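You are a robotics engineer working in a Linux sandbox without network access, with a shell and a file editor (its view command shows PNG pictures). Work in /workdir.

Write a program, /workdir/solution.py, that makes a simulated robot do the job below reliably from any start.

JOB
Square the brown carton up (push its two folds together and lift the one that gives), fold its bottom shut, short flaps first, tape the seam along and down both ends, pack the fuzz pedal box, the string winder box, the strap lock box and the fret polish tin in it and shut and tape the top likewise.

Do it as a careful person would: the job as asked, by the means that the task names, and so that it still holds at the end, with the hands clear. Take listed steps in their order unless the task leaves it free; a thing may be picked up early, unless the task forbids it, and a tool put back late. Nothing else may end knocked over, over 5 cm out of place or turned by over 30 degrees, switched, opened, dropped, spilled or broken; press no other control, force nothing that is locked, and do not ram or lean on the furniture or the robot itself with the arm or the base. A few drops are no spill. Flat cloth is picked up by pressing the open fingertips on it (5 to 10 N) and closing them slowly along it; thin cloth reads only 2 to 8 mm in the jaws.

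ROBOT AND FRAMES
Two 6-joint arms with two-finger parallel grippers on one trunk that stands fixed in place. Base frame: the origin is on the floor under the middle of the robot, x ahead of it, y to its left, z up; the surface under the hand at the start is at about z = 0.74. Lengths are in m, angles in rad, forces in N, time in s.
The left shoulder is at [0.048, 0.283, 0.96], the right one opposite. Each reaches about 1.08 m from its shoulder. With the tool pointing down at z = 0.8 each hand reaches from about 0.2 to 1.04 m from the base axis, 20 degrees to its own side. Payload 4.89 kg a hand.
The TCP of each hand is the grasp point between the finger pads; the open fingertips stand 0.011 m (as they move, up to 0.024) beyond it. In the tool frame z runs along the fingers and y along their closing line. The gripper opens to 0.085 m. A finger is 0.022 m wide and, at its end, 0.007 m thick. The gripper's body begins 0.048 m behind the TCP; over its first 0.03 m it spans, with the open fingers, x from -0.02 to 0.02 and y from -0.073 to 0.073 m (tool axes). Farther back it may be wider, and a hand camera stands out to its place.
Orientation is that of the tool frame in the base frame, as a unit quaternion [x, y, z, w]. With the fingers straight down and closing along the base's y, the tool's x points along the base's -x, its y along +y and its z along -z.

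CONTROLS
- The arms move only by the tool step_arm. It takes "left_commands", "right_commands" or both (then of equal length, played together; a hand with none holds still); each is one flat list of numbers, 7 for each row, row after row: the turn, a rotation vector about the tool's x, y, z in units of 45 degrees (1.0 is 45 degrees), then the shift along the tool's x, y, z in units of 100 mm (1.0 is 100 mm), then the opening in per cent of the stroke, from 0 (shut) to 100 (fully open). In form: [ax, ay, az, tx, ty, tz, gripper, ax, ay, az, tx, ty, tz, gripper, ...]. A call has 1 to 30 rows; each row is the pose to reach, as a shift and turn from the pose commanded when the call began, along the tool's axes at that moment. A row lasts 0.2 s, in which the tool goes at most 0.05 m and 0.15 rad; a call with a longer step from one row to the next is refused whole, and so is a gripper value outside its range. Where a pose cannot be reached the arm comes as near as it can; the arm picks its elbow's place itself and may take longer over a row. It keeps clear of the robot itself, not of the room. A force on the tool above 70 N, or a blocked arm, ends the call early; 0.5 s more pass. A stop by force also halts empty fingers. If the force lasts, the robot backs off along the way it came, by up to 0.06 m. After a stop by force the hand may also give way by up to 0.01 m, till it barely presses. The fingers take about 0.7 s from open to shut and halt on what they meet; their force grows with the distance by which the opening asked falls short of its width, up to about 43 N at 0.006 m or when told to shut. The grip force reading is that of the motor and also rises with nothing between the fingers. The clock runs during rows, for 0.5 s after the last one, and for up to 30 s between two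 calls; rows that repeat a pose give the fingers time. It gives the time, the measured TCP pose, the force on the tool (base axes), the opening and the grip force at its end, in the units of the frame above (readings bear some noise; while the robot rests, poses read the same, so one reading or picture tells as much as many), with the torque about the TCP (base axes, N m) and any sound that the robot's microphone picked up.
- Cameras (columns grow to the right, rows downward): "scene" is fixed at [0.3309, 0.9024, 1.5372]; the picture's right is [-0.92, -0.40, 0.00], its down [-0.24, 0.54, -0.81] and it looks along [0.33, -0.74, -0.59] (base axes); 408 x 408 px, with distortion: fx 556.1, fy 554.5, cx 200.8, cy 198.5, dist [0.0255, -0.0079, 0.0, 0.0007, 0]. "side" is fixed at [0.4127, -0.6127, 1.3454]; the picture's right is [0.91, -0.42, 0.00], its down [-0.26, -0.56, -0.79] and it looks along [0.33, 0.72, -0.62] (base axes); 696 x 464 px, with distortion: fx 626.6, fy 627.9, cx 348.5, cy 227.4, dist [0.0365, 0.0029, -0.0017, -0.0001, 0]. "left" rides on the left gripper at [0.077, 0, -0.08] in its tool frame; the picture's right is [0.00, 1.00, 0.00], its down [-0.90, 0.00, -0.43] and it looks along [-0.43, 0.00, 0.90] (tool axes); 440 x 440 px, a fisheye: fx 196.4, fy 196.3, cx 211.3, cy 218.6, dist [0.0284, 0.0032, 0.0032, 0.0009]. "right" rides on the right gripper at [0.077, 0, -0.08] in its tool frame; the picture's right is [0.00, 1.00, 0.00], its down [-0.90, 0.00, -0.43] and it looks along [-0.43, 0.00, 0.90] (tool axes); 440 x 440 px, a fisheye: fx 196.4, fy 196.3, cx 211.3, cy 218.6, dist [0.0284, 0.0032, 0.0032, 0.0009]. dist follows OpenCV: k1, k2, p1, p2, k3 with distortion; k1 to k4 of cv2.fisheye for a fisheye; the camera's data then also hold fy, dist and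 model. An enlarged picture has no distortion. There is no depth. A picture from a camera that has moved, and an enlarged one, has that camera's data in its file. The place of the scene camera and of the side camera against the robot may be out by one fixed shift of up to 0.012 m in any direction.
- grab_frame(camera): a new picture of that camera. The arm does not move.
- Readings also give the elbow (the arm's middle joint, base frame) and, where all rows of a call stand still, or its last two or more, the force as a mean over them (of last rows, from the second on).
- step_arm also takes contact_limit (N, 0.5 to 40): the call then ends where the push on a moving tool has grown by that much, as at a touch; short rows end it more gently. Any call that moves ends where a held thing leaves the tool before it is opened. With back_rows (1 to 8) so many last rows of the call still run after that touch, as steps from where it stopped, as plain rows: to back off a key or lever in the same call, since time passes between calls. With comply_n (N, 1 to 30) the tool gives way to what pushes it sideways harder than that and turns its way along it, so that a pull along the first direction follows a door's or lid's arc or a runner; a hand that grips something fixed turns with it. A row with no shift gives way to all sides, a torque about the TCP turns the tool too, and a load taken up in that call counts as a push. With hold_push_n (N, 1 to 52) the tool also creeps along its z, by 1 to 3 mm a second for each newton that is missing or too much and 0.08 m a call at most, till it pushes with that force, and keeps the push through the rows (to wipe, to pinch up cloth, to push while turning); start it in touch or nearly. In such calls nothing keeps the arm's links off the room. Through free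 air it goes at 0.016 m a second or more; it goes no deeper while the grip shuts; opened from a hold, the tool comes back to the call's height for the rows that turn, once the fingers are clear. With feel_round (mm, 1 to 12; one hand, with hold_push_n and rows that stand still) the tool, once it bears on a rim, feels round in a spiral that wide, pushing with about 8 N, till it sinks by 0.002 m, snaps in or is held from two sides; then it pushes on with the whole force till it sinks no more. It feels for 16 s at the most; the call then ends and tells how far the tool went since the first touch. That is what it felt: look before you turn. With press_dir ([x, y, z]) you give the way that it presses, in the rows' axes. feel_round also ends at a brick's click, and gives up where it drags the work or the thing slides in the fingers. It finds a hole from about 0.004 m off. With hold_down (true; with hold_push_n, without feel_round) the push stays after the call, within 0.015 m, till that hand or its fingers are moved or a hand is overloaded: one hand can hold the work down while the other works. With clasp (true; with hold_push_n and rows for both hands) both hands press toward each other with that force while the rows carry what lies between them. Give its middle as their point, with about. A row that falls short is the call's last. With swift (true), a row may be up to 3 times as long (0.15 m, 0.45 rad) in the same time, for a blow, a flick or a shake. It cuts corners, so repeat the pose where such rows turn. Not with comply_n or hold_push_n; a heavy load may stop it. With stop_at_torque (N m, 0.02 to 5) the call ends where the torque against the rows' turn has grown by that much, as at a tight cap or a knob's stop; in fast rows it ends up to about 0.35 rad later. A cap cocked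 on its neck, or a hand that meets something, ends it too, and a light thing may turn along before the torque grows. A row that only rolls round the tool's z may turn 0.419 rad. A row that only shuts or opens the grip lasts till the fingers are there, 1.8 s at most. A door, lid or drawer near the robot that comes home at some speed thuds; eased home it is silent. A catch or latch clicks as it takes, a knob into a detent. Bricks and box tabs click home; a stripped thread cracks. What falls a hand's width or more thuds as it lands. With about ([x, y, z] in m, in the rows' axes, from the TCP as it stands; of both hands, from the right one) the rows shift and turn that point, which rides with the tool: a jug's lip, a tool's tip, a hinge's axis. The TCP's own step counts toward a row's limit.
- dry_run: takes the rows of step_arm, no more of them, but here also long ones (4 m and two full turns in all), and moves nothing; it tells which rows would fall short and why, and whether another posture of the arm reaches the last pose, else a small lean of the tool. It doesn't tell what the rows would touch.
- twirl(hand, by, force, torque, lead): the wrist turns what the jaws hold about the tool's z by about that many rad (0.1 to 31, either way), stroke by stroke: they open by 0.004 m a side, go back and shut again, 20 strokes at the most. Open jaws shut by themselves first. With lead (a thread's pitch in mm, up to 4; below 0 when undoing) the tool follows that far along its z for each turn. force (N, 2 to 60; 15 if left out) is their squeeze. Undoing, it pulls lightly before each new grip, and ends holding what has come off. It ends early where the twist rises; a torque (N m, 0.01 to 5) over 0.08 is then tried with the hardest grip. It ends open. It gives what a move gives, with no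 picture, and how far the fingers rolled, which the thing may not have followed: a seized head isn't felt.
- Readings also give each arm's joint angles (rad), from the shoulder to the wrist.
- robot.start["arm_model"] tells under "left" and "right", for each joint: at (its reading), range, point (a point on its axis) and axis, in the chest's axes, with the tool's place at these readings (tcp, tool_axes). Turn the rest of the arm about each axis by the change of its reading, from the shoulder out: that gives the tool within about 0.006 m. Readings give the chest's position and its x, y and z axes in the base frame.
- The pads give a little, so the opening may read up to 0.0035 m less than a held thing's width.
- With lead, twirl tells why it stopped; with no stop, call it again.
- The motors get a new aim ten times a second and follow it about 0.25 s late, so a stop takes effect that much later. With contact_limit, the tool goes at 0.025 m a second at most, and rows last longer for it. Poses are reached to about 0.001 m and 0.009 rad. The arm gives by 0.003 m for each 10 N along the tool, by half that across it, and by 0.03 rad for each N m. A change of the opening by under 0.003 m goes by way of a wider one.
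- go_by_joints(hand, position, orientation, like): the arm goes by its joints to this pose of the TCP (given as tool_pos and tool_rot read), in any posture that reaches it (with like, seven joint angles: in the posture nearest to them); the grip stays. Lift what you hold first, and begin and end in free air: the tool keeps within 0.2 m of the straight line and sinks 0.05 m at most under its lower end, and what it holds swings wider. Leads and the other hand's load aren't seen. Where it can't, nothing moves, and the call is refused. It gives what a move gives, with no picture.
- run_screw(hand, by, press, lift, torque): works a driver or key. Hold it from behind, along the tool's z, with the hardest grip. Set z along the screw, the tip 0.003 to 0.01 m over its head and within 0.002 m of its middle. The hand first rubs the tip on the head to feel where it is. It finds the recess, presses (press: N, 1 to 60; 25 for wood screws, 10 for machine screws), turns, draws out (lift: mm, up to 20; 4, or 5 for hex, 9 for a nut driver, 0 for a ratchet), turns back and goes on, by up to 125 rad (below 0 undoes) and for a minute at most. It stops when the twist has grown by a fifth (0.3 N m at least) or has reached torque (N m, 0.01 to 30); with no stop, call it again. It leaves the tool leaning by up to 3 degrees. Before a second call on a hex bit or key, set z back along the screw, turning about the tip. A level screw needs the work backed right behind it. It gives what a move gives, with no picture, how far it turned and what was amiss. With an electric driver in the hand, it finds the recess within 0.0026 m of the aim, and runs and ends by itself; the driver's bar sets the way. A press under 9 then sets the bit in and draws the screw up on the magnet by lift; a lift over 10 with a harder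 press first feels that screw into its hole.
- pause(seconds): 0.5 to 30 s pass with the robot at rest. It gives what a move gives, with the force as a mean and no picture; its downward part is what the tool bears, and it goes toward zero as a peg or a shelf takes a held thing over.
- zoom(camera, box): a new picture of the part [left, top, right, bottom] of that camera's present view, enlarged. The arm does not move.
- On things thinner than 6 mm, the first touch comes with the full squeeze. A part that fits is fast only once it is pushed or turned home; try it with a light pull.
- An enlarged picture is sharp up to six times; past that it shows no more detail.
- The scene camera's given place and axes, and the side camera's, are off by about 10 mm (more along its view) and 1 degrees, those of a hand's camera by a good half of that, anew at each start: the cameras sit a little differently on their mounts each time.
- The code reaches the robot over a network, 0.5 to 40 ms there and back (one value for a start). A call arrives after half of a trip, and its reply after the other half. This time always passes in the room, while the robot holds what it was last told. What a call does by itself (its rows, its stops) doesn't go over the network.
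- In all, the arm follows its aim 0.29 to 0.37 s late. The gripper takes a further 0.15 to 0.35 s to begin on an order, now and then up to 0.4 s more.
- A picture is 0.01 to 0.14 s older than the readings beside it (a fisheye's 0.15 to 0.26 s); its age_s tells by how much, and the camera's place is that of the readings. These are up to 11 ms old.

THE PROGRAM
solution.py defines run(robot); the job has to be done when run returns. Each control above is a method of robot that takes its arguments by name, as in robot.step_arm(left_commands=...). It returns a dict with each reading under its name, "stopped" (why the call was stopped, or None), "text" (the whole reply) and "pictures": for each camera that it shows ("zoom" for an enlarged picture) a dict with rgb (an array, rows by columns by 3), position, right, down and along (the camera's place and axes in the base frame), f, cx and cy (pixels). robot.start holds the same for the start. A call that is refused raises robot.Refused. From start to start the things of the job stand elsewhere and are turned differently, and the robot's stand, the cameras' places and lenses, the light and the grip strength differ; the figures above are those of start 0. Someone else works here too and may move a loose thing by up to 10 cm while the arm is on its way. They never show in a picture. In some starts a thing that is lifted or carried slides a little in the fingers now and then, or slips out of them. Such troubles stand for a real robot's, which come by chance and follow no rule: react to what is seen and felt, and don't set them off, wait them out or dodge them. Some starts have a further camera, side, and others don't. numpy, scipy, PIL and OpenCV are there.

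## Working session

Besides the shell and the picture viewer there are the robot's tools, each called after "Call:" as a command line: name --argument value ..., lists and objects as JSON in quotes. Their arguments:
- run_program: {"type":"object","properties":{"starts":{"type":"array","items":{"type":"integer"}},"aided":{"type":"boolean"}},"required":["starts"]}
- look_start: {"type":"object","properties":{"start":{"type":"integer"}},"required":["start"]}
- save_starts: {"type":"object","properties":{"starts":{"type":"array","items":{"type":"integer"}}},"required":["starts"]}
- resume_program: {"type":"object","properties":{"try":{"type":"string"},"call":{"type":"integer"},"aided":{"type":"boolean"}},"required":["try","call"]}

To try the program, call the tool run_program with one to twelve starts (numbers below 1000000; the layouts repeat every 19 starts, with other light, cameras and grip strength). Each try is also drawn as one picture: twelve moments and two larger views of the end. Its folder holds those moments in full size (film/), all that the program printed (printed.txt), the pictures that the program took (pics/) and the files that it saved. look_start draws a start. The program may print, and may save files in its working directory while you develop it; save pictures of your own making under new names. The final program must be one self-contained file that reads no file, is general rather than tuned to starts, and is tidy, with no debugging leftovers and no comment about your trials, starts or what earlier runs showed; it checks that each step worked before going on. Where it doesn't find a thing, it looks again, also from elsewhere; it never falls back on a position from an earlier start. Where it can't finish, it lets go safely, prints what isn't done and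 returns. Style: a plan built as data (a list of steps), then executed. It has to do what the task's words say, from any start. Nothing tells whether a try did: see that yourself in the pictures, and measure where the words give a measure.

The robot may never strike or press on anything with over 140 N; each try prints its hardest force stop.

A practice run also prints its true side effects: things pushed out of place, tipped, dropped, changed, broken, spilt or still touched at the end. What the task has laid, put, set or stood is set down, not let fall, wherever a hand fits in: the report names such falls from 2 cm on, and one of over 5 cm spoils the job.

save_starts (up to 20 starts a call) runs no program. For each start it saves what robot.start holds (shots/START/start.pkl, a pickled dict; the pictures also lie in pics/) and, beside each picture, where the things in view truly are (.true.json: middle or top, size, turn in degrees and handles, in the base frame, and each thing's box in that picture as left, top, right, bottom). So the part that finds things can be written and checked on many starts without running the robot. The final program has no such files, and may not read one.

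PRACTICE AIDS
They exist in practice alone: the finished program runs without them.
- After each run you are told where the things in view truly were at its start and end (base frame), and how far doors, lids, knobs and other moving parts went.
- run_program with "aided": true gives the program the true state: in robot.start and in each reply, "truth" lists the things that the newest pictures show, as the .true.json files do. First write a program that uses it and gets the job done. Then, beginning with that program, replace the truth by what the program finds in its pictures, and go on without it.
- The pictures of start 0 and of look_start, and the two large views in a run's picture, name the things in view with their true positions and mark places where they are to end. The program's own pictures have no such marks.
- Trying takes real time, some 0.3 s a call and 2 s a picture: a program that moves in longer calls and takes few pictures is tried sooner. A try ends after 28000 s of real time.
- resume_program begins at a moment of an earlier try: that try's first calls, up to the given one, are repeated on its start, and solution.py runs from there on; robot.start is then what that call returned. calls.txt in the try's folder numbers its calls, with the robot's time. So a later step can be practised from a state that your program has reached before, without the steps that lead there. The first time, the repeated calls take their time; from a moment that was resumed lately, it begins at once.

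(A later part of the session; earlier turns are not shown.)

```bash
cd /workdir; cat src/a_base.py src/b_model.py
```

```text
"""Square up a flat carton, shut and tape its bottom, pack it, shut and tape its top."""
import re
from collections import namedtuple
from itertools import product

import cv2
import numpy as np
from scipy.optimize import least_squares
from scipy.spatial.transform import Rotation

X, Y, Z = np.eye(3)
HANDS = ("left", "right")
SIDE = {"left": 1, "right": -1}
BENCH = 0.74
STROKE = 0.00085        # m of opening for each per cent
KNUCKLES = 0.11         # m from the fingertips back to where the gripper is widest


class Trouble(Exception):
    """A step did not come out as it should; it may be tried again."""


class Lost(Exception):
    """A thing of the job is nowhere to be seen."""


# ---------------------------------------------------------------- poses (4 x 4, angles in degrees)

def sin(deg):
    return np.sin(np.radians(deg))


def cos(deg):
    return np.cos(np.radians(deg))


def unit(v):
    return np.asarray(v, float) / np.linalg.norm(v)


def wrap(deg, period=360):
    return (deg + period / 2) % period - period / 2


def shift(*v):
    T = np.eye(4)
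    T[:3, 3] = np.hstack(v)
    return T


def turn(axis, deg):
    T = np.eye(4)
    T[:3, :3] = cv2.Rodrigues(unit(axis) * np.radians(deg))[0]
    return T


def axes(x, y):
    T = np.eye(4)
    T[:3, :3] = np.column_stack([x, y, np.cross(x, y)])
    return T


def on_bench(x, y, yaw):
    return shift(x, y, BENCH) @ turn(Z, yaw)


def at(T, p):
    return np.asarray(p, float) @ T[:3, :3].T + T[:3, 3]


def inv(T):
    return np.linalg.inv(T)


def raised(T, by):
    return shift(0, 0, by) @ T


def backed(T, by):
    return T @ shift(0, 0, -by)


def azimuth(v):
    return np.degrees(np.arctan2(v[1], v[0]))


def yaw_of(T):
    return azimuth(T[:3, 0])


def rotvec(T):
    return Rotation.from_matrix(T[:3, :3]).as_rotvec()


def blend(A, B, s):
    T = shift(A[:3, 3] * (1 - s) + B[:3, 3] * s)
    T[:3, :3] = A[:3, :3] @ cv2.Rodrigues(rotvec(inv(A) @ B) * s)[0]
    return T


def apart(A, B):
    """Distance (m) and angle (rad) between two poses."""
    D = inv(A) @ B
    return np.linalg.norm(D[:3, 3]), np.linalg.norm(rotvec(D))


def upright(camera, lean=0, toward=None):
    """Fingers down, the camera at that azimuth; then the hand's top leans toward another."""
    toward = camera if toward is None else toward
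    return turn([-sin(toward), cos(toward), 0], lean) @ turn(Z, camera) @ axes(X, -Y)


def tip(grip):
    """How far the fingertips stand beyond the TCP at this opening (per cent)."""
    return np.interp(grip, [0, 20, 40, 60, 80, 100], [.024, .0237, .0225, .020, .0163, .011])


def place(point, attitude, local=(0, 0, 0)):
    """The pose with this attitude whose point `local` lies at `point`."""
    return shift(point) @ attitude @ shift(-np.asarray(local, float))


# ---------------------------------------------------------------- the arms' reach

JOINT_RANGE = np.array([[-2.967, 2.967], [-1.658, 1.955], [-1, 2.76],
                        [-1.152, 4.765], [0.15, 2.967], [-3.054, 3.054]])


def shoulder(hand):
    return np.array([0.06, 0.42 * SIDE[hand], 0.96])


def joints(hand, T):
    """The joint angles for a TCP pose, and the reach (m) that is left."""
    s, along = SIDE[hand], T[:3, 2]
    wrist = T[:3, 3] - 0.242 * along - shoulder(hand)
    heading = np.arctan2(wrist[1], wrist[0]) + s * np.arcsin(min(1, 0.134 / np.hypot(*wrist[:2])))
    ahead = np.array([np.cos(heading), np.sin(heading), 0])
    across = np.cross(Z, ahead)
    link = unit(np.cross(along, across))
    a, b = (wrist - 0.1 * link) @ ahead, (wrist - 0.1 * link)[2]
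    elbow = np.arccos(np.clip((a * a + b * b - .425 ** 2 - .392 ** 2) / (2 * .425 * .392), -1, 1))
    lift = np.arctan2(a, b) - np.arctan2(.392 * np.sin(elbow), .425 + .392 * np.cos(elbow))
    pitch = (lift + elbow + np.pi / 2 - np.arctan2(link @ ahead, link[2]) + 1.335) % (2 * np.pi) - 1.335
    bend = np.arccos(np.clip(-s * along @ across, -1, 1))
    roll = -s * np.arctan2(link @ T[:3, 1], -link @ T[:3, 0])
    return np.array([-s * heading, lift, elbow, pitch, bend, roll]), 0.8168 - np.hypot(a, b)


def slack(hand, T):
    """Reach (m) left at a pose; a joint's room counts 0.1 m to the radian. Below 0: out of reach."""
    q, reach = joints(hand, T)
    return min(reach, 0.1 * np.minimum(q - JOINT_RANGE[:, 0], JOINT_RANGE[:, 1] - q).min())


def drawn_in(hand, T):
    """The pose, moved level toward the shoulder as far as it takes to be in reach."""
    inward = unit((shoulder(hand) - T[:3, 3]) * [1, 1, 0])
    for gone in np.arange(0, 0.4, 0.01):
        if joints(hand, shift(inward * gone) @ T)[1] > 0.012:
            break
    return shift(inward * gone) @ T


def easiest(hand, options):
    """Of several lists of poses, the first that is well in reach, else the least bad."""
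    return max(options, key=lambda poses: min(0.012, *(slack(hand, T) for T in poses)))


def swing(hand, A, B):
    """Poses from A to B that roll the wrist the way round that its range allows."""
    pivot = np.cross(A[:3, 2], B[:3, 2]) + [1e-9, 0, 0]
    tilt = np.degrees(np.arctan2(np.linalg.norm(pivot), A[:3, 2] @ B[:3, 2]))
    short = yaw_of(inv(turn(pivot, tilt) @ A) @ B)
    wanted = np.degrees(joints(hand, B)[0][5] - joints(hand, A)[0][5]) * -SIDE[hand]
    roll = min((short, short - 360, short + 360), key=lambda r: abs(r - wanted))
    return [shift(blend(A, B, s)[:3, 3]) @ turn(pivot, tilt * s) @ shift(-A[:3, 3]) @ A @ turn(Z, roll * s)
            for s in np.linspace(0, 1, 7)[1:]]


# ---------------------------------------------------------------- moving

class Arms:
    """Moves both hands through poses in the base frame and keeps their latest readings."""

    def __init__(self, robot):
        self.robot = robot
        self.reply = robot.start
        self.heard = ""
        self.holding = {}           # the width of what a hand carries
        self.aim = {h: self.pose(h) for h in HANDS}
        self.grip = {h: min(100.0, self.gap(h) / STROKE) for h in HANDS}

    def pose(self, hand):
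        T = shift(self.reply[hand + "_tool_pos"])
        T[:3, :3] = Rotation.from_quat(self.reply[hand + "_tool_rot"]).as_matrix()
        return T

    def force(self, hand):
        return np.array(self.reply.get(hand + "_mean force", self.reply[hand + "_ft_force"]))

    def gap(self, hand):
        return self.reply[hand + "_finger_gap"]

    def play(self, rows, **options):
        """Send rows of (pose, opening) for each hand. False if they were cut short."""
        commands = {}
        for h in rows:
            steps = [(inv(self.aim[h]) @ T, grip) for T, grip in rows[h][:30]]
            commands[h + "_commands"] = [float(v) for D, grip in steps
                                         for v in (*rotvec(D) / (np.pi / 4), *D[:3, 3] * 10, grip)]
        self.reply = self.robot.step_arm(**commands, **options)
        text, stopped = self.reply["text"], self.reply["stopped"]
        self.heard += " ".join(line for line in text.split("\n") if line.startswith("heard"))
        missed = 0
        for h in rows:
            self.aim[h], self.grip[h] = rows[h][:30][-1]
            off = apart(self.aim[h], self.pose(h))[0] if "short by" in text else 0
            if stopped or off > 0.005:
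                self.aim[h] = self.pose(h)
            missed = max(missed, off)
        parted = re.search(r"row (\d+) \((\w+) hand\): the held thing left", text)
        for h, width in self.holding.items():
            if self.gap(h) < width - 0.012 or parted and parted[2] == h:
                del self.holding[h]
                raise Trouble("what the %s hand held slipped out" % h)
        if not parted and (stopped or missed > 0.012):
            return False
        left_over = {h: r[int(parted[1]) - 1 if parted else 30:] for h, r in rows.items()}
        if not all(left_over.values()):
            return True
        if (parted or missed > 0.005) and not self.move(**{h: r[0][0] for h, r in left_over.items()}):
            return False
        return self.play(left_over, **options)

    def move(self, left=None, right=None, grips=None, speed=0.1, rate=0.5, rest=0, **options):
        """Go through a pose or a list of poses with either hand or both (m/s, rad/s)."""
        grips = grips or {}
        ways = {}
        for h, way in zip(HANDS, (left, right)):
            if way is not None or h in grips:
                way = [self.aim[h]] if way is None else [way] if isinstance(way, np.ndarray) else list(way)
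                ways[h] = [self.aim[h]] + way
        rows = {h: [] for h in ways}
        for k in range(1, max(map(len, ways.values()))):
            legs = {h: (w[min(k - 1, len(w) - 1)], w[min(k, len(w) - 1)]) for h, w in ways.items()}
            need = max(max(d / speed, a / rate) for d, a in (apart(*leg) for leg in legs.values()))
            n = max(1, int(np.ceil(need / 0.2 - 1e-6)))
            for h in ways:
                rows[h] += [(blend(*legs[h], (i + 1) / n), grips.get(h, self.grip[h])) for i in range(n)]
        return self.play({h: r + r[-1:] * rest for h, r in rows.items()}, **options)

    def must(self, *args, **options):
        if not self.move(*args, **options):
            raise Trouble("a move was cut short: %s" % (self.reply["stopped"] or "out of reach"))

    def travel(self, left=None, right=None, grips=None):
        """Go through free air, and take the poses reached there as the new aims."""
        ways = {}
        for h, goals in zip(HANDS, (left, right)):
            if goals is not None:
                stops = [self.aim[h]] + ([goals] if isinstance(goals, np.ndarray) else list(goals))
                ways[h] = [T for A, B in zip(stops, stops[1:]) for T in swing(h, A, B)]
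        self.must(**ways, grips=grips, speed=0.2, rate=0.7, rest=2)
        for h in ways:
            self.aim[h] = self.pose(h)

    def nudge(self, hand, *offset, **options):
        return self.move(**{hand: shift(*offset) @ self.aim[hand]}, **options)

    def touch(self, hand, goal, limit=3):
        """Creep toward a pose. True if something was met on the way."""
        return not self.move(**{hand: goal}, speed=0.012, contact_limit=limit) and bool(self.reply["stopped"])

    def ease(self, *args, **options):
        """Go where nothing should be in the way, gently enough to stop if something is."""
        self.must(*args, speed=0.025, contact_limit=9, **options)

    def rub(self, hand, poses, way, newtons, speed=0.02, rest=0, **options):
        """Go through the poses while pushing that way. The aim leaves out how far the arm crept to do so."""
        self.must(**{hand: poses}, speed=speed, rate=0.25, rest=rest, hold_push_n=newtons,
                  press_dir=[float(v) for v in unit(way) @ self.aim[hand][:3, :3]], **options)

    def lean_on(self, hand, newtons):
        """Press down, and keep pressing till the hand is moved again."""
        height = self.aim[hand][2, 3]
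        self.rub(hand, self.aim[hand], -Z, newtons, rest=12, hold_down=True)
        if self.pose(hand)[2, 3] < height - 0.018:
            raise Trouble("the %s hand found nothing firm to press on" % hand)

    def fingers(self, hand, grip):
        self.holding.pop(hand, None)
        self.move(grips={hand: grip}, rest=5)

    def take(self, hand, width):
        """Shut the fingers on a thing of that width."""
        self.fingers(hand, 0)
        if abs(self.gap(hand) - width) > 0.006:
            self.fingers(hand, min(100, (width + 0.03) / STROKE))
            raise Trouble("the %s hand did not get hold" % hand)
        self.holding[hand] = self.gap(hand)

# ---------------------------------------------------------------- the things of the job

LENGTH, WIDTH, CARD = 0.200, 0.140, 0.0035      # the carton inside, and the card's thickness
FLAP = 0.071
HINGE = {"near": 0.0465, "far": 0.0465, "left": 0.0505, "right": 0.0505}    # from the walls' middle
LYING = axes(Y, -Z)                             # the tube on its side, bottom end toward the robot


def block(T, half):
    """The corners of a box."""
    return at(T, np.array(list(product((-1, 1), repeat=3))) * half)


def disc(T, radius):
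    return at(T, [(radius * cos(a), radius * sin(a), 0) for a in range(0, 360, 15)])


class Carton(namedtuple("Carton", "stance x y yaw skew near far left right", defaults=[0.0] * 5)):
    """How the carton stands, how far it is out of square, and how far its upper flaps are folded in.

    It rests on its "side" (flat at a skew of 90), on its open "flaps", on an "end" or on its "bottom".
    """

    def base(self):
        return on_bench(self.x, self.y, self.yaw)

    def frame(self):
        """The middle of the walls; x runs along the seam and z toward the upper flaps."""
        if self.stance == "side":
            return self.base() @ shift(0, -WIDTH / 2 * sin(self.skew), CARD + WIDTH / 2 * cos(self.skew)) @ LYING
        if self.stance == "end":
            return self.base() @ shift(0, 0, LENGTH / 2 + CARD) @ turn(Y, -90) @ turn(Z, self.skew)
        return self.base() @ shift(0, 0, HINGE["left"] + (FLAP if self.stance == "flaps" else CARD / 2))

    def top(self):
        """The middle of the outer face of the upper flaps, once they are shut."""
        return self.frame() @ shift(0, 0, HINGE["left"] + CARD / 2)

    def floor(self):
        return self.base() @ shift(0, 0, 2 * CARD)

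    def wall(self, name):
        """The middle of a wall, with x outward."""
        s = 1 if name in ("far", "left") else -1
        if name in ("near", "far"):
            middle, heading = s * LENGTH / 2 * X, 90 - 90 * s - self.skew
        else:
            middle, heading = s * WIDTH / 2 * np.array([sin(self.skew), cos(self.skew), 0]), 90 * s
        return self.frame() @ shift(middle) @ turn(Z, heading) @ shift(CARD / 2, 0, 0)

    def crease(self, name):
        return self.wall(name) @ shift(0, 0, HINGE[name])

    def panels(self):
        """Walls and flaps as (pose, half sizes)."""
        under = 0 if self.stance in ("side", "flaps") else 90
        out = []
        for name, hinge in HINGE.items():
            F = self.wall(name)
            half = (WIDTH if name in ("near", "far") else LENGTH) / 2
            out.append((F, np.array([CARD / 2, half, hinge])))
            for end, fold in ((1, getattr(self, name)), (-1, under)):
                leaf = shift(0, 0, end * hinge) @ turn(Y, -end * fold) @ shift(0, 0, end * FLAP / 2)
                out.append((F @ leaf, np.array([CARD / 2, half - 0.003, FLAP / 2])))
        return out

    def solids(self):
        return [block(panel, half - 0.0005) for panel, half in self.panels()]

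    def height(self):
        return {"side": WIDTH * cos(self.skew) + 0.01, "flaps": 0.243, "end": 0.207, "bottom": 0.174}[self.stance]


# The colour is (hue, its leeway, least saturation). Each thing has its place in the carton: `x` along
# the seam, and to the left or (below 0) the right by a tilt of the hand, as great as its width allows.
Item = namedtuple("Item", "name size round colour x tilt")
ITEMS = (
    Item("fuzz pedal box", (0.105, 0.055, 0.042), False, (275, 25, 0.2), 0.040, 10),
    Item("string winder box", (0.100, 0.040, 0.030), False, (215, 20, 0.35), 0.042, -17),
    Item("strap lock box", (0.070, 0.046, 0.026), False, (22, 13, 0.65), -0.054, -19),
    Item("fret polish tin", (0.051, 0.051, 0.030), True, (135, 35, 0.25), -0.045, 14),
)


def item_solids(item, lying, top_only=False):
    """Its coloured parts: all of a box, the label on a tin's lid."""
    top, half = lying @ shift(0, 0, item.size[2]), np.array(item.size) / 2 * [1, 1, not top_only]
    return [disc(top, half[0] - 0.003) if item.round else block(top @ shift(0, 0, -half[2]), half)]


# The gun's frame lies in its handle, with x toward the roller and z up as it rests on the bench.
GUN_HALF, HANDLE_WIDTH = 0.029, 0.022
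HUB, HUB_RADIUS = np.array([0.134, 0.026, 0.02]), 0.037
ROLLER, ROLLER_RADIUS = np.array([0.235, -0.0335, 0.0]), 0.012
GUN_GIVE = np.array([0.00035, 0.0016, 0.0016])      # m per N at the roller
GUN_GRASP = shift(0.03, 0, 0.002) @ turn(Y, -45) @ axes(-X, Y)


def gun_solids(gun):
    """Its red parts: the handle and the face of the hub."""
    return [block(gun @ shift(0.006, 0, 0), [0.063, HANDLE_WIDTH / 2, 0.014]), disc(gun @ shift(HUB), HUB_RADIUS)]


def gun_on(x, z, facing, lead, newtons):
    """The gun, heading for -x with its handle leading by `lead`, and its roller bearing on (x, 0, z).

    The surface there faces that far up from +x. The pose allows for how the arm gives to the push.
    """
    normal, attitude = np.array([cos(facing), 0, sin(facing)]), turn(Y, -lead) @ axes(-Z, X)
    give = at(attitude, GUN_GIVE * (newtons * normal @ attitude[:3, :3]))
    return place([x, 0, z] + ROLLER_RADIUS * normal - give, attitude, ROLLER)


# ---------------------------------------------------------------- where the hands take hold

def fold_stop(flat, lean, squeeze):
    """Left hand: the fingertips' edge behind the left fold, their heels just off the bench."""
    return flat @ place([0, LENGTH / 2 - squeeze, 0.022 * sin(lean)], upright(90, lean), [-0.011, 0, tip(40)])


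def fold_lift(flat, opened, squeeze, height=0.0):
    """Right hand: the fingertips' edge in the right fold, which takes it up along its arc."""
    y, z = -LENGTH / 2 - WIDTH * cos(opened) + squeeze, 0.004 + height + WIDTH * sin(opened)
    return flat @ place([0, y, z], upright(-90, 12), [-0.011, 0, tip(30)])


def fold_push(flat, opened, squeeze):
    """Right hand: the fingers' sides on the raised fold, leaning over it so as to keep the carton down."""
    lean = np.interp(opened, [30, 85], [0, 42])
    reach, proud = WIDTH - squeeze, CARD * max(sin(lean), sin(opened - lean))
    y, z = -LENGTH / 2 - reach * cos(opened) - proud * cos(lean), CARD + reach * sin(opened) + proud * sin(lean)
    return flat @ place([0, y, z], upright(-90, lean, 90), [-0.011, 0, tip(30) - 0.008])


def clasp(hand, half, lean, squeeze):
    """Two fingertips on a side wall, in a frame between the walls with y through them."""
    s = SIDE[hand]
    return place([0, s * (half - squeeze), 0], turn(Y, -58) @ upright(90 * s, lean), [-0.011, 0, tip(60)])


def straddle(top, lean):
    """Left hand: a fingertip on each long flap, toward the near end."""
    return top @ place([-0.06, 0, 0], upright(180, lean), [0.011, 0, tip(68)])


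def beside_seam(top):
    """Left hand: shut fingertips on the left flap, clear of the tape."""
    return top @ place([0, 0.058, 0], upright(105, 45), [0.011, 0, tip(0)])


def riding(crease, fold, attitude, hold, by_edge):
    """Shut fingertips that take a flap along, and end on its face `hold` from the crease.

    Taking it by its edge presses the carton down, which keeps it from sliding away.
    """
    along, out = np.array([-sin(fold), 0, cos(fold)]), np.array([cos(fold), 0, sin(fold)])
    slope = attitude[:3, 2] @ along
    if by_edge and slope < 0:
        press = np.interp(-slope, [0.2, 0.7], [0, 0.004])
        return crease @ place(along * (FLAP - press) + out * CARD / 2 * sin(fold), attitude, [0, 0, tip(0)])
    corner = min(product((-0.011, 0.011), (-0.007, 0.007), [tip(0)]), key=lambda c: attitude[:3, :3] @ c @ out)
    radius = np.interp(slope, [0, 0.5], [FLAP - 0.011, hold])
    return crease @ place(along * radius + out * CARD / 2, attitude, [corner[0], 0, tip(0)])
```

```bash
cd /workdir; cat src/c_eyes.py
```

```text
# ---------------------------------------------------------------- seeing

def camera_pose(picture):
    right = unit(picture["right"])
    return shift(picture["position"]) @ axes(right, unit(np.cross(picture["along"], right)))


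def ramp(value, none, full):
    return np.clip((value - none) / (full - none), 0, 1)


def sample(image, points):
    """The image's values at pixel positions (rows x columns x 2)."""
    if not points.size:
        return np.zeros(points.shape[:2] + image.shape[2:])
    return cv2.remap(image, points.astype(np.float32), None, cv2.INTER_LINEAR, borderMode=cv2.BORDER_REPLICATE)


class View:
    """A picture without distortion, and the camera that took it."""

    def __init__(self, hand, picture, tool, error, white):
        self.hand, self.tool, self.given = hand, tool, camera_pose(picture)
        self.f, self.centre = picture["f"], np.array([picture["cx"], picture["cy"]])
        self.rgb = cv2.GaussianBlur(picture["rgb"].astype(np.float32), (0, 0), 0.8) / np.float32(white)
        self.allow_for(error)

    def allow_for(self, error):
        """Take in by how much the camera sits off its given place on the tool."""
        self.camera = self.tool @ error @ inv(self.tool) @ self.given
        self.inward = inv(self.camera)

    def project(self, points):
        p = at(self.inward, points)
        return self.centre + self.f * p[..., :2] / np.maximum(p[..., 2:], 0.02)

    def rays(self, pixels):
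        flat = (np.asarray(pixels, float) - self.centre) / self.f
        return np.concatenate([flat, np.ones_like(flat[..., :1])], -1) @ self.camera[:3, :3].T

    def on_level(self, pixel, z):
        ray = self.rays(pixel)
        return self.camera[:3, 3] + ray * (z - self.camera[2, 3]) / ray[2]

    def cover(self, solids, scale=1.0):
        """Which pixels the solids cover."""
        mask = np.zeros(np.round(np.multiply(self.rgb.shape[:2], scale)).astype(int), np.uint8)
        for corners in solids:
            pixels = ((self.project(corners) + 0.5) * scale - 0.5) * 16
            cv2.fillConvexPoly(mask, cv2.convexHull(pixels.astype(np.int32)), 1, shift=4)
        return mask

    def colours(self, points):
        """The logarithms of red, green and blue at points in space."""
        return np.log(sample(self.rgb, self.project(np.reshape(points, (1, -1, 3))))[0] + 4).T

    def shows(self, solids):
        """The share of the solids' corners that lie in the picture."""
        pixels = self.project(np.vstack(solids))
        return ((pixels > 0) & (pixels < self.rgb.shape[1::-1])).all(1).mean()

    def brown(self):
        """For each pixel, from 0 to 1, how much it looks like card or tape."""
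        r, g, b = np.moveaxis(np.log(cv2.GaussianBlur(self.rgb, (0, 0), 1) + 4), 2, 0)
        return np.minimum(ramp(r - b, 0.34, 0.48), ramp(g - b, 0.12, 0.22)) * ramp(r - g, 0.04, 0.12)

    def tinted(self, hue, within, saturation, print_px, lit=1):
        """For each pixel, how much it has that colour; print up to that size, or enclosed by it, is painted over."""
        h, s, v = np.moveaxis(cv2.cvtColor(self.rgb, cv2.COLOR_RGB2HSV), 2, 0)
        like = np.minimum(ramp(np.abs(wrap(h - hue)), within + 5, within - 5), ramp(s, 0.7 * saturation, saturation))
        brush = cv2.getStructuringElement(cv2.MORPH_ELLIPSE, (int(print_px) | 1,) * 2)
        like = cv2.morphologyEx((like * lit * ramp(v, 20, 35)).astype(np.float32), cv2.MORPH_CLOSE, brush)
        rims, _ = cv2.findContours((like > 0.5).astype(np.uint8), cv2.RETR_EXTERNAL, cv2.CHAIN_APPROX_SIMPLE)
        return np.maximum(like, cv2.erode(cv2.drawContours(np.zeros_like(like), rims, -1, 1, cv2.FILLED), None))


class Fit:
    """Lays a thing's outline over the patches of its colour in some views.

    `solids` gives the corners of the thing's convex parts for a vector of numbers, which are sought.
    """

    def __init__(self, solids, views, maps):
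        self.solids, self.views, self.maps = solids, views, maps
        self.small = [cv2.resize(m, None, fx=0.25, fy=0.25, interpolation=cv2.INTER_AREA) - 0.5 for m in maps]

    def overlap(self, numbers):
        solids = self.solids(numbers)
        return sum(float((v.cover(solids, 0.25) * m).sum()) for v, m in zip(self.views, self.small))

    def filled(self, numbers):
        """The share of the thing that shows its colour, in the view where that is least."""
        covers = [view.cover(self.solids(numbers)) for view in self.views]
        return min((likeness * cover).sum() / max(1, cover.sum()) for likeness, cover in zip(self.maps, covers))

    def rough(self, numbers, steps):
        """Climb, in ever shorter steps, to where the thing covers most of its colour."""
        numbers = np.array(numbers, float)
        best = self.overlap(numbers), numbers
        moves = [sign * row for row in np.diag(steps) if row.any() for sign in (1, -1)]
        for scale in (1, 0.5, 0.25, 0.12):
            for _ in range(20):
                top = max(((self.overlap(n), n) for n in (best[1] + scale * m for m in moves)), key=lambda t: t[0])
                if top[0] <= best[0]:
                    break
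                best = top
        return best

    def outline(self, view, solids):
        """Points along the outline: the two corners each lies between, how far between, and its normal."""
        pixels, marks, first = view.project(np.vstack(solids)), [], 0
        for corners in solids:
            hull = first + cv2.convexHull(pixels[first:first + len(corners)].astype(np.float32), returnPoints=False)[:, 0]
            for i, j in zip(hull, np.roll(hull, -1)):
                n = int(min(np.linalg.norm(pixels[j] - pixels[i]) / 5 + 0.7, 100))
                marks += [(i, j, (k + 0.5) / n) for k in range(n)]
            first += len(corners)
        i, j, s = np.reshape(marks, (-1, 3)).T
        i, j, s = i.astype(int), j.astype(int), s[:, None]
        along = pixels[j] - pixels[i]
        normal = along[:, ::-1] * [1, -1] / np.linalg.norm(along, axis=1, keepdims=True)
        point = pixels[i] + s * along
        beyond = sample(view.cover(solids), point[:, None] + normal[:, None] * np.array([[2.], [5], [8]]))
        keep = ~beyond.any(1) & ((point > 4) & (point < np.subtract(view.rgb.shape[1::-1], 5))).all(1)
        return i[keep], j[keep], s[keep], normal[keep], point[keep]

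    def edges(self, view, likeness, point, normal, reach):
        """How far out along each normal the colour ends (px), or nan where it does not."""
        offsets = np.arange(-reach - 5.0, reach + 6)
        line = point[:, None] + normal[:, None] * offsets[:, None]
        drop = cv2.filter2D(sample(likeness, line), -1, np.array([[1, 1, 1, 1, 0, -1, -1, -1, -1]]) / 4)
        slope = np.linalg.norm(np.gradient(sample(view.rgb, line), axis=1), axis=2)
        rows = np.arange(len(point))
        k = 5 + (drop - 0.1 * np.abs(offsets) / reach)[:, 5:-5].argmax(1)
        clear = drop[rows, k] > 0.35
        k = k - 3 + (slope[rows[:, None], k[:, None] + np.arange(-3, 4)] * [.5, .8, 1, 1, 1, .8, .5]).argmax(1)
        near = slope[rows[:, None], k[:, None] + np.arange(-2, 3)] ** 2 + 1e-6
        return np.where(clear, offsets[k] + near @ np.arange(-2, 3) / near.sum(1), np.nan)

    def fine(self, numbers, leeway):
        """Draw the outline onto the edges. Gives the numbers and the share of the outline that met one."""
        start, leeway = np.array(numbers, float), np.array(leeway, float)
        change = np.zeros(len(start))
        for reach in (12, 7, 4, 3):
            solids, found, total = self.solids(start + change * leeway), [], 0
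            for view, likeness in zip(self.views, self.maps):
                i, j, s, normal, point = self.outline(view, solids)
                if len(point):
                    out = self.edges(view, likeness, point, normal, reach)
                    ok, total = np.isfinite(out), total + len(out)
                    found.append((view, i[ok], j[ok], s[ok], normal[ok], ((point * normal).sum(1) + out)[ok]))
            if sum(len(f[1]) for f in found) < 15:
                return start, 0.0

            def misses(change):
                corners, rows = np.vstack(self.solids(start + change * leeway)), []
                for view, i, j, s, normal, goal in found:
                    pixels = view.project(corners)
                    rows.append(((pixels[i] * (1 - s) + pixels[j] * s) * normal).sum(1) - goal)
                return np.concatenate(rows + [change])

            best = least_squares(misses, change, loss="cauchy", f_scale=reach / 3, max_nfev=8)
            change = best.x
        return start + change * leeway, (np.abs(best.fun[:-len(start)]) < 2).sum() / total


def spot(solids, views, colour, height, yaws, near, within):
    """The pose on the bench near a place at which a thing fits best into one of the views, or None."""
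    found = []
    for view in views:
        likeness = colour(view)
        fit = Fit(lambda numbers: solids(on_bench(*numbers)), [view], [likeness])
        _, _, stats, centres = cv2.connectedComponentsWithStats((likeness > 0.5).astype(np.uint8))
        for area, centre in sorted(zip(stats[1:, 4], map(tuple, centres[1:])), reverse=True)[:12]:
            x, y, _ = view.on_level(centre, BENCH + height)
            whole = view.cover(fit.solids([x, y, 0])).sum()
            if np.hypot(x - near[0], y - near[1]) > within or not 0.15 * whole < area < 2 * whole:
                continue
            _, numbers = max((fit.rough([x, y, yaw], [0.016, 0.016, 16]) for yaw in yaws), key=lambda t: t[0])
            numbers, share = fit.fine(numbers, [0.01, 0.01, 10])
            found.append((share * fit.filled(numbers) * view.shows(fit.solids(numbers)), numbers))
    worth, numbers = max(found, key=lambda t: t[0], default=(0, None))
    if DEBUG: note('spot', '%.2f' % worth, len(found))
    return on_bench(*numbers) if worth > 0.45 else None


def likeness_of_light(carton, view, brown, lit):
    """How well the picture agrees with this carton, whose faces are the brighter the more they face up."""
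    pixels = np.stack(np.meshgrid(*(np.arange(2, n, 5) for n in view.rgb.shape[1::-1])), -1).reshape(-1, 2)
    rays, depth, upward = view.rays(pixels), np.full(len(pixels), np.inf), np.zeros(len(pixels))
    for panel, half in carton.panels():
        eye, way = at(inv(panel), view.camera[:3, 3]), rays @ panel[:3, :3]
        far = -eye[0] / way[:, 0]
        hit = (far > 0) & (far < depth) & (np.abs(eye + way * far[:, None])[:, 1:] < half[1:]).all(1)
        depth[hit], upward[hit] = far[hit], panel[2, 0] * np.sign(eye[0])
    seen = np.isfinite(depth)
    column, row = pixels[seen].T
    unlike = np.abs(ramp(view.rgb[row, column, 1] / lit, 0.35, 0.75) - ramp(upward[seen], 0.15, 0.85))
    return (brown[row, column] * (1 - 0.35 * unlike) - 0.5).sum()


class Eyes:
    """Finds the things of the job with the two hand cameras."""

    def __init__(self, arms):
        self.arms = arms
        start = arms.reply["pictures"]
        self.lens = {h: (start[h]["f"], np.array([start[h]["cx"], start[h]["cy"]])) for h in HANDS}
        self.mount = {h: inv(arms.pose(h)) @ camera_pose(start[h]) for h in HANDS}
        self.error = dict.fromkeys(HANDS, np.eye(4))
        self.white = dict.fromkeys(HANDS, np.ones(3))
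        self.lit = {}               # how bright card that faces up is to each camera

    def facing(self, target, eye, camera=180):
        """The TCP pose with the camera at `eye`, at that azimuth from the fingers, and the target in clear view."""
        away = np.subtract(eye, target)
        slant = np.degrees(np.arctan2(np.hypot(*away[:2]), away[2]))
        attitude = upright(0, 0.7 * slant, azimuth(away)) @ turn(Z, -camera)
        return place(eye, attitude, self.mount["left"][:3, 3])

    def picture(self, hand, points, margin):
        """An enlarged picture of some points and of what lies within `margin` of them."""
        f, centre = self.lens[hand]
        tool = self.arms.pose(hand)
        p = at(inv(tool @ self.mount[hand]), np.vstack(points))
        off = np.hypot(p[:, 0], p[:, 1])[:, None]
        pixels = centre + f * np.arctan2(off, p[:, 2:]) * p[:, :2] / off
        half = np.clip(np.ptp(pixels, axis=0).max() / 2 + f * np.arctan(margin / np.linalg.norm(p.mean(0))), 40, 150)
        middle = np.clip((pixels.min(0) + pixels.max(0)) / 2, half, 440 - half)
        reply = self.arms.robot.zoom(camera=hand, box=[int(v) for v in (*(middle - half), *(middle + half))])
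        return View(hand, reply["pictures"]["zoom"], tool, self.error[hand], self.white[hand])

    def balance(self, view, region):
        """Take the grey of the bench, which fills most of a region, for this camera's white."""
        r, g, b = view.colours(region)
        grey = (np.abs(r - g) < 0.13) & (np.abs(b - g) < 0.16) & (g > np.log(80))
        if grey.any():
            cast = np.exp([np.median((r - g)[grey]), 0, np.median((b - g)[grey])])
            self.white[view.hand] = self.white[view.hand] * cast
            view.rgb /= np.float32(cast)

    def bench_edge(self, view, y):
        """Where the grey of the bench begins, ahead of the robot and about that y; or None."""
        xs, firsts = np.arange(0.35, 0.95, 0.002), []
        for line in y + np.arange(-0.15, 0.15, 0.01):
            r, g, b = view.colours([(x, line, BENCH) for x in xs])
            grey = (np.abs(r - g) < 0.1) & (np.abs(b - g) < 0.1) & (g > np.log(75))
            firsts += list(xs[np.flatnonzero(np.convolve(grey, np.ones(8), "valid") == 8)[:1]])
        return np.percentile(firsts, 25) if len(firsts) > 10 else None

    def flat_carton(self, views, near, within):
        """The carton as it lies flat, or None."""
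        def lying(middle):
            return Carton("side", *at(middle, [0, WIDTH / 2, 0])[:2], wrap(yaw_of(middle)), 88)

        found = spot(lambda T: lying(T).solids(), views, View.brown, 0.005, (-25, 0, 25), near, within)
        return None if found is None else lying(found)

    def gun(self, views, near, within):
        """How the tape gun lies, or None."""
        from_hub = shift(-HUB[0], -HUB[1], GUN_HALF)
        found = spot(lambda T: gun_solids(T @ from_hub), views, lambda view: view.tinted(2, 12, 0.25, 3),
                     GUN_HALF + HUB[2], range(0, 360, 30), near, within)
        return None if found is None else found @ from_hub

    def item(self, item, views, near, within, hidden=(), packed=False):
        """How a thing to pack lies, or None. What the `hidden` solids cover is left out.

        In the carton only its top is lit well enough to tell its colour.
        """
        def colour(view):
            print_px = 0.016 * view.f / np.linalg.norm(view.camera[:3, 3] - [*near[:2], BENCH])
            lit = ramp(view.rgb.max(2) / self.lit[view.hand], 0.42, 0.55) if packed else 1
            return view.tinted(*item.colour, print_px, lit) * (1 - view.cover(hidden))

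        return spot(lambda T: item_solids(item, raised(T, 2 * CARD * packed), packed), views, colour, item.size[2],
                    (0,) if item.round else (0, 60, 120), near, within)

    def calibrate(self, flat, views):
        """Find the flat carton together with how each camera sits on its hand; None if they do not agree."""
        def solids(numbers):
            for hand, off in zip(HANDS, numbers[3:].reshape(2, 6)):
                slip = shift(off[:3])
                slip[:3, :3] = cv2.Rodrigues(off[3:])[0]
                self.error[hand] = self.mount[hand] @ slip @ inv(self.mount[hand])
            for view in views:
                view.allow_for(self.error[view.hand])
            return Carton("side", *numbers[:3], 88).solids()

        fit = Fit(solids, views, [view.brown() for view in views])
        _, numbers = fit.rough([*flat[1:4]] + [0] * 12, [0.016, 0.016, 6] + [0.006, 0.006, 0.008, 0, 0, 0] * 2)
        numbers, share = fit.fine(numbers, [0.02, 0.02, 5] + ([0.005] * 3 + [0.008] * 3) * 2)
        card = solids(numbers)
        if DEBUG: note('calibrate', '%.2f' % share, fm(numbers[3:] * 1000))
        if share < 0.8:
            return None
        for hand in HANDS:
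            self.lit[hand] = np.median(np.concatenate([v.rgb[v.cover(card) > 0, 1] for v in views if v.hand == hand]))
        return Carton("side", *numbers[:3], 88)

    def carton(self, guess, views):
        """How well the carton is seen near the guess, from 0 to 1, and the carton as it is there."""
        lying = guess.stance == "side"
        fit = Fit(lambda numbers: Carton(guess.stance, *numbers).solids(), views, [view.brown() for view in views])
        free = np.array([not lying and fold < 80 for fold in guess[5:]])
        _, numbers = fit.rough(guess[1:], [0.02, 0.02, 8, 12 * lying, 0, 0, *(free[2:] * (np.array(guess[7:]) > 20) * 30)])
        numbers, share = fit.fine(numbers, [0.02, 0.02, 8, 5, *2 * free])
        return share * fit.filled(numbers), Carton(guess.stance, *numbers)

    def fold(self, carton, name, views):
        """Roughly how far a flap is folded in, as told by its outline and the light on it."""
        browns = [view.brown() for view in views]
        return max(range(0, 81, 10), key=lambda fold: sum(
            likeness_of_light(carton._replace(**{name: fold}), view, brown, self.lit[view.hand])
            for view, brown in zip(views, browns)))

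    def taped(self, carton, view):
        """For points along the seam and then down the near wall, whether it is redder there than to either side."""
        line = [(x, 0) for x in np.linspace(-0.095, 0.095, 20)]
        line += [(-LENGTH / 2 - CARD, -z) for z in np.linspace(0.01, 0.035, 6)]
        red = {}
        for y in (-0.05, -0.007, 0.007, 0.05):
            r, g, _ = view.colours(at(carton.top(), [(x, y + dy, z) for x, z in line for dy in (-0.002, 0, 0.002)]))
            red[y] = (r - g).reshape(-1, 3).mean(1)
        covered = np.minimum(red[-0.007] - red[-0.05], red[0.007] - red[0.05]) > 0.04
        if DEBUG: note('taped', ''.join('.#'[int(k)] for k in covered))
        return covered
```

```bash
cd /workdir; sed -n 1,300p src/d_job.py
```

```text
# ---------------------------------------------------------------- the job

# From where a camera looks at the carton or at a thing on the bench: first, and if it must look again.
LOOKOUTS = ((-0.12, 0.19, 0.25), (-0.20, 0.14, 0.33), (-0.08, 0.25, 0.37))
OVERLOOKS = ((-0.10, 0.03, 0.26), (-0.20, 0.05, 0.32), (-0.08, 0.15, 0.38))


class Job:
    """The steps, each with a check that tells whether it worked."""

    def __init__(self, robot):
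        self.arms = Arms(robot)
        self.eyes = Eyes(self.arms)
        self.attempt = 0
        self.edge = None            # x of the bench's near edge
        self.lane = None            # y of the free strip between the gun and the things to pack
        self.carton = None          # as last seen, or as it should be by now
        self.earlier = None         # as it stood before a turn that has not been checked yet
        self.goal = None            # (x, y, yaw) to which it is being slid
        self.views = []             # in which it was last seen
        self.calibrated = False
        self.gun = None             # where it lies, or lay
        self.seam = None            # the top of the carton, as felt with the roller
        self.items = {}             # where those lie that are still to be packed
        self.packed = {}            # where those were seen that are in the carton
        self.carried = None         # the pose in which the left hand took the thing that it carries

    # ---- getting about

    def route(self, hand, goal):
        """Poses that lead to the goal over the top of the carton."""
        level = BENCH + max(0.13, self.carton.height() + 0.06)
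        ends = (self.arms.aim[hand], goal)
        return [drawn_in(hand, raised(T, max(0, level - T[2, 3]))) for T in ends] + [goal]

    def go(self, left=None, right=None, grips=None):
        goals = {h: self.route(h, T) for h, T in zip(HANDS, (left, right)) if T is not None}
        self.arms.travel(**goals, grips=grips)

    def lookout(self, hand, offset=LOOKOUTS[0]):
        """Where a hand has the carton in its camera's view."""
        target = np.array([*self.carton.frame()[:2, 3], BENCH + self.carton.height() - 0.05])
        return drawn_in(hand, self.eyes.facing(target, target + np.multiply(offset, [1, SIDE[hand], 1])))

    def aside(self, hand):
        """Where a hand waits while the other works on the carton."""
        return shift(-0.03, 0.15 * SIDE[hand], 0) @ self.lookout(hand)

    def look_at(self, hand, point, offset, margin):
        """Bring a camera over a point and take its picture."""
        eye = point + np.multiply(offset, [1, SIDE[hand], 1])
        eye[2] = max(eye[2], BENCH + self.carton.height() + 0.13 * (abs(eye[1] - self.carton.y) < 0.22))
        self.go(**{h: drawn_in(h, self.eyes.facing(point, eye)) if h == hand else self.aside(h) for h in HANDS})
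        return self.eyes.picture(hand, [point], margin)

    def inspect(self, hands=HANDS):
        """Find the carton again, from elsewhere if need be."""
        guesses = [c for c in (self.carton, self.earlier) if c]
        for k, offset in enumerate(LOOKOUTS):
            self.go(**{h: self.lookout(h, offset) for h in hands})
            self.views = [self.eyes.picture(h, self.carton.solids(), 0.1 if k else 0.025) for h in hands]
            share, seen = max(self.eyes.carton(guess, self.views) for guess in guesses)
            if DEBUG: seen_carton(self, share, seen)
            near = min(np.hypot(seen.x - guess.x, seen.y - guess.y) for guess in guesses) < 0.15
            if share > 0.5 and near and min(view.shows(seen.solids()) for view in self.views) > 0.85:
                self.carton, self.earlier = seen, None
                return seen
        raise Lost("the carton is not to be seen as it should be")

    def let_go(self):
        """Set down what the hands hold and draw them back into the free."""
        arms = self.arms
        if self.holds_gun():
            arms.nudge("right", 0, 0, 0.08, speed=0.05)
            self.put_gun_back()
        elif "right" in arms.holding:
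            arms.fingers("right", 30)
        if "left" in arms.holding:
            arms.nudge("left", 0, 0, max(0, BENCH + 0.2 - arms.aim["left"][2, 3]))
            self.go(left=raised(self.carried, 0.02))
            arms.touch("left", raised(self.carried, -0.005), 2)
            arms.fingers("left", min(100, (arms.gap("left") + 0.014) / STROKE))
        arms.move(**{h: drawn_in(h, backed(arms.aim[h], 0.04)) for h in HANDS}, speed=0.05)
        if self.carton:
            self.go(**{h: self.lookout(h) for h in HANDS})

    # ---- finding the things

    def survey(self):
        arms, eyes, views = self.arms, self.eyes, []
        eye_x, eye_z, spread = ((0.55, 1.2, 0), (0.62, 1.16, 0.08), (0.45, 1.25, -0.05))[self.attempt]
        middles = {"left": np.array([0.78, 0.05 + spread, BENCH]), "right": np.array([0.78, -0.3 - spread, BENCH])}
        arms.travel(**{h: drawn_in(h, eyes.facing(p, [eye_x, 1.4 * p[1] + 0.1, eye_z])) for h, p in middles.items()})
        for hand, middle in middles.items():
            views.append(eyes.picture(hand, [middle], 0.36))
            eyes.balance(views[-1], [(x, y, BENCH) for x in np.arange(0.6, 0.9, 0.005) for y in np.arange(-0.5, 0.1, 0.005)])
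        self.carton = eyes.flat_carton(views, (0.75, -0.2), 0.4) or self.carton
        gun = eyes.gun(views, (0.85, -0.45), 0.4)
        if gun is not None:
            self.gun, self.lane = gun, gun[1, 3] + 0.333
            self.edge = eyes.bench_edge(views[1], gun[1, 3] + 0.05) or self.edge
        for item in ITEMS:
            lying = eyes.item(item, views, middles["left"], 0.35)
            if lying is not None:
                self.items[item] = lying
        if DEBUG: seen_bench(self)

    def has_seen_all(self):
        return bool(self.carton and self.edge) and len(self.items) == len(ITEMS)

    def calibrate(self):
        """Learn how the hand cameras sit from several views of the flat carton."""
        middle, views = self.carton.frame()[:3, 3], []
        self.go(**{h: self.lookout(h, LOOKOUTS[2]) for h in HANDS})
        for hand in HANDS:
            s = SIDE[hand]
            for offset, camera in (([-0.22, 0.05 * s, 0.24], 180), ([-0.03, 0.20 * s, 0.23], 75 * s),
                                   ([-0.12, -0.04 * s, 0.27], -100 * s)):
                self.go(**{hand: drawn_in(hand, self.eyes.facing(middle, middle + offset, camera))})
                views.append(self.eyes.picture(hand, self.carton.solids(), 0.1 if self.attempt else 0.025))
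            self.go(**{hand: self.lookout(hand, LOOKOUTS[2])})
        flat = self.eyes.calibrate(self.carton, views)
        self.calibrated, self.carton = flat is not None, flat or self.carton
        if DEBUG: seen_carton(self, 1, self.carton, 'calibrate')

    def is_calibrated(self):
        return self.calibrated

    # ---- squaring up

    def draw_clear(self):
        """Slide the flat carton to where both hands have room at its folds."""
        self.goal = (self.edge + 0.07, self.lane, 0)
        arms, flat, goal = self.arms, self.carton.base(), on_bench(*self.goal)
        tips = {}
        for hand, y in zip(HANDS, (0.05, -0.16)):
            toward = azimuth(shoulder(hand) - at(flat, [0, y, 0]))
            tips[hand] = easiest(hand, [[F @ place([0, y, 0.012], upright(180, lean, toward), [0, 0, tip(0)])
                                         for F in (flat, goal)] for lean in (0, 10, 20, 30)])
        self.go(**{h: raised(tips[h][0], 0.015) for h in HANDS}, grips=dict.fromkeys(HANDS, 0))
        for hand in HANDS:
            if not arms.touch(hand, raised(tips[hand][0], -0.014)):
                raise Trouble("the fingers did not meet the flat carton")
            arms.nudge(hand, 0, 0, -0.003, speed=0.02)
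        arms.must(**{h: [blend(flat, goal, s) @ inv(flat) @ arms.aim[h] for s in (0.33, 0.67, 1)] for h in HANDS},
                  speed=0.05, rest=2)
        self.carton = Carton("side", *self.goal, self.carton.skew)

    def is_in_place(self):
        c, (x, y, yaw) = self.inspect(), self.goal
        return np.hypot(c.x - x, c.y - y) < 0.02 and abs(c.yaw - yaw) < 7

    def part_layers(self):
        """Push the two folds together and lift the right one, which is the one that gives."""
        arms, flat, harder = self.arms, self.carton.base(), 0.0015 * self.attempt
        wide = {"left": fold_stop(flat, 8, -0.008), "right": fold_lift(flat, 2, -0.01)}
        self.go(**{h: raised(wide[h], 0.02) for h in HANDS}, grips={"left": 40, "right": 30})
        arms.ease(**wide, rest=2)
        arc = [(opened, push + harder) for opened, push in ((2, .005), (9.5, .005), (9.5, .008), (18, .006), (30, .003))]
        arms.must(left=[fold_stop(flat, 8, push) for _, push in arc], right=[fold_lift(flat, *a) for a in arc],
                  speed=0.015, rest=2)
        arc = ((38, 0.003), (45, 0.002), (35, -0.002), (25, -0.004), (15, -0.008), (15, -0.015))
        arms.must(left=[fold_stop(flat, 8, push) for push in (0.002, 0.002, 0, 0, 0, -0.008)],
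                  right=[fold_lift(flat, *a) for a in arc], speed=0.035)
        self.carton = self.carton._replace(skew=75)

    def is_parted(self):
        return self.inspect().skew < 83

    def raise_walls(self):
        """Push the right fold on till the walls stand, and bend them well past square, as they spring back."""
        arms, flat, rest = self.arms, self.carton.base(), min(90 - self.carton.skew, 85)
        wide = {"left": fold_stop(flat, 24, -0.01), "right": fold_push(flat, rest, -0.012)}
        self.go(**{h: raised(wide[h], 0.02) for h in HANDS}, grips={"left": 40, "right": 30})
        arms.ease(**wide)
        room = np.clip(self.lane - 0.02 - self.carton.y, -0.03, 0)
        slid = {a: flat @ shift(0, room * ramp(a, rest + 15, rest + 55), 0) for a in np.linspace(rest, 97, 12)}
        arms.must(left=[fold_stop(F, 24, np.interp(a, [25, 70], [0.003, -0.002])) for a, F in slid.items()],
                  right=[fold_push(F, a, np.interp(a, [80, 97], [0.004, 0.008])) for a, F in slid.items()],
                  speed=0.04, rest=2)
        flat = slid[97]
        self.carton = self.carton._replace(x=flat[0, 3], y=flat[1, 3], skew=0)
        clear = shift(0, 0.012, 0.004) @ arms.aim["left"]
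        arms.travel(left=[clear, shift(0, 0.02, 0.06) @ clear, self.aside("left")])
        arms.must(right=[fold_push(flat, a, np.interp(a, [105, 130], [0.008, 0.003])) for a in np.linspace(100, 135, 8)],
                  speed=0.04, rest=30)
        if DEBUG: note([t['now'] for t in arms.reply.get('truth', []) if 'wall' in t['name']])
        arms.must(right=[fold_push(flat, a, np.interp(a, [80, 130], [-0.01, 0])) for a in range(130, 70, -8)], speed=0.06)

    def is_square(self):
        return abs(self.inspect().skew) < 8

    # ---- turning the carton

    def tip_over(self, stance):
        """Clasp the carton's sides and tip its near end up by a quarter turn."""
        arms, c = self.arms, self.carton
        start, after = c.frame(), (self.edge + 0.11, self.lane)
        half = (LENGTH if c.stance == "side" else WIDTH) / 2 + CARD
        grip = shift(start[:3, 3]) @ turn(Z, c.yaw) @ shift(-0.02 * (c.stance == "end"), 0, 0.02 * (c.stance == "side"))
        corners, carried = at(inv(start), np.vstack(c.solids())), {}
        for s in np.linspace(0, 1, 9):
            T = turn(Z, -c.yaw * s) @ turn(grip[:3, 1], 90 * s) @ shift(-start[:3, 3]) @ start
            x, y = start[:2, 3] * (1 - s) + np.array(after) * s
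            carried[s] = shift(x, y, BENCH + 0.012 - at(T, corners)[:, 2].min()) @ T @ inv(start) @ grip

        def hands(frames, squeeze):
            """The hands start steep, which keeps the forearms high, and lean out as they need more reach."""
            return {h: [F @ clasp(h, half, 30 + {"left": 22, "right": 14}[h] * s, squeeze) for s, F in frames] for h in HANDS}

        wide = hands([(0, grip)], -0.018)
        self.go(**{h: shift(0, 0.02 * SIDE[h], 0.05) @ wide[h][0] for h in HANDS}, grips=dict.fromkeys(HANDS, 60))
        arms.ease(**wide)
        arms.must(**hands([(0, grip)], 0.005), speed=0.03, rest=3)
        if min(SIDE[h] * arms.force(h)[1] for h in HANDS) < 4:
            raise Trouble("the hands did not get hold of the carton")
        self.earlier, self.carton = c, Carton(stance, *after, -90 * (stance == "flaps"))
        arms.must(**hands(carried.items(), 0.005), rate=0.3, rest=2)
        down = raised(carried[1], -0.014)
        arms.must(**hands([(1, down)], 0.005), speed=0.02, rest=2)
        arms.must(**{h: hands([(1, down)], -0.012)[h] + hands([(1, raised(down, 0.04))], -0.04)[h] for h in HANDS}, speed=0.05)

    def stands_on(self, stance):
        return self.inspect().stance == stance

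    def slide_to(self, x, y, yaw):
        """Pinch the upright long flap on the right and slide the carton by it."""
        arms, c = self.arms, self.carton
        self.goal, options = (x, y, yaw), []
        for camera, lean in product((-90, 90), (0, 15, 30)):
            pinch = inv(c.base()) @ c.crease("right") @ turn(Y, -c.right) @ place(
                [0, 0, FLAP - 0.012], upright(camera, lean, -90))
            options.append([blend(c.base(), on_bench(x, y, yaw), s) @ pinch for s in np.linspace(0, 1, 7)])
        way = easiest("right", options)
        self.go(self.aside("left"), raised(way[0], 0.05), grips={"right": 45})
        arms.ease(right=way[0])
        arms.take("right", CARD)
        self.carton = c._replace(x=x, y=y, yaw=yaw)
        arms.must(right=[raised(T, 0.002) for T in way] + way[-1:], speed=0.06, rate=0.4, rest=2)
        arms.fingers("right", 30)
        arms.nudge("right", 0, 0, 0.05)

    def set_for_taping(self):
        """Slide the carton to where both arms can follow its seam."""
        def room(goal):
            top = Carton(self.carton.stance, *goal).top()
            return min(0.012, slack("left", straddle(top, 45)), slack("left", beside_seam(top)), *(
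                slack("right", top @ gun_on(*station, 0) @ GUN_GRASP)
                for station in ((0.125, 0.05, 0, 13), (-0.11, -0.03, 180, 56), (-0.14, -0.056, 180, 45))))

        self.slide_to(*max(((self.edge + x, self.lane, yaw) for x in (0.125, 0.135) for yaw in (-13, -18, -23)), key=room))

    def set_for_packing(self):
        room = min(T[1, 3] - item.size[0] / 2 for item, T in self.items.items()) - WIDTH / 2 - 0.045
        self.slide_to(np.clip(0.67, self.edge + 0.05, self.edge + 0.1), np.clip(room, self.lane, self.lane + 0.08), 0)

    # ---- folding

    def ride(self, hand, name, end, attitudes, hold, by_edge=True):
        """Fold a flap in along its arc, taking it by its edge or else from well outside."""
        crease, first = self.carton.crease(name), min(getattr(self.carton, name), 2) if by_edge else -20
        ways = [[riding(crease, a, attitude(a), hold, by_edge) for a in np.linspace(first, end, 17)] for attitude in attitudes]
        above, *way = easiest(hand, [[backed(way[0], 0.02)] + way for way in ways])
        self.go(**{hand: above}, grips={hand: 0})
        if by_edge:
            self.arms.touch(hand, backed(way[0], -0.006))
        self.arms.must(**{hand: way}, speed=0.04, rest=2)

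    def fold_short(self, name):
        """Fold a short flap in well past level, as it springs back."""
        self.go(left=self.aside("left"))
        self.ride("right", name, 120, [lambda a, k=k: upright(180 * (name == "far"), k) for k in (5, 15, 25)], 0.05)
        self.carton = self.carton._replace(**{name: 61}, skew=0)
        self.arms.nudge("right", 0, 0, 0.08)

    def is_folded(self, name):
        fold = self.eyes.fold(self.inspect(), name, self.views)
        if DEBUG: note('fold', name, fold)
        return fold > 50

    def fold_long(self):
        """Keep the short flaps down with two spread fingers, and bring the long ones over them."""
        arms = self.arms
        spread = self.carton.top() @ place([0, -0.04, -0.004], upright(-90), [0, 0, tip(100)])
        self.go(self.aside("left"), raised(spread, 0.06), grips={"right": 100})
        arms.must(right=raised(spread, -0.003), speed=0.04, rest=2)
        self.ride("left", "left", 90, [lambda a, k=k: turn(X, -k) @ upright(0, np.interp(a, [0, 55], [20, 35]))
                                       for k in (0, 10, 20, 30)], 0.04)
        arms.lean_on("left", 12)
        arms.nudge("right", 0, 0, 0.11)
        self.ride("right", "right", 90, [lambda a, k=k: turn(X, k) @ upright(0, np.interp(a, [0, 55], [20, 35]))
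                                         for k in (0, 10, 20)], 0.055, by_edge=False)
        self.carton = self.carton._replace(near=88, far=88, left=52, right=44)
        arms.must(**{h: shift(0, 0.04 * SIDE[h], 0.06) @ arms.aim[h] for h in HANDS}, speed=0.05)

    def are_long_flaps_in(self):
        c = self.inspect()
        if DEBUG: note('fold', [self.eyes.fold(c, name, self.views) for name in HANDS])
        return all(self.eyes.fold(c, name, self.views) > 30 for name in HANDS)
```

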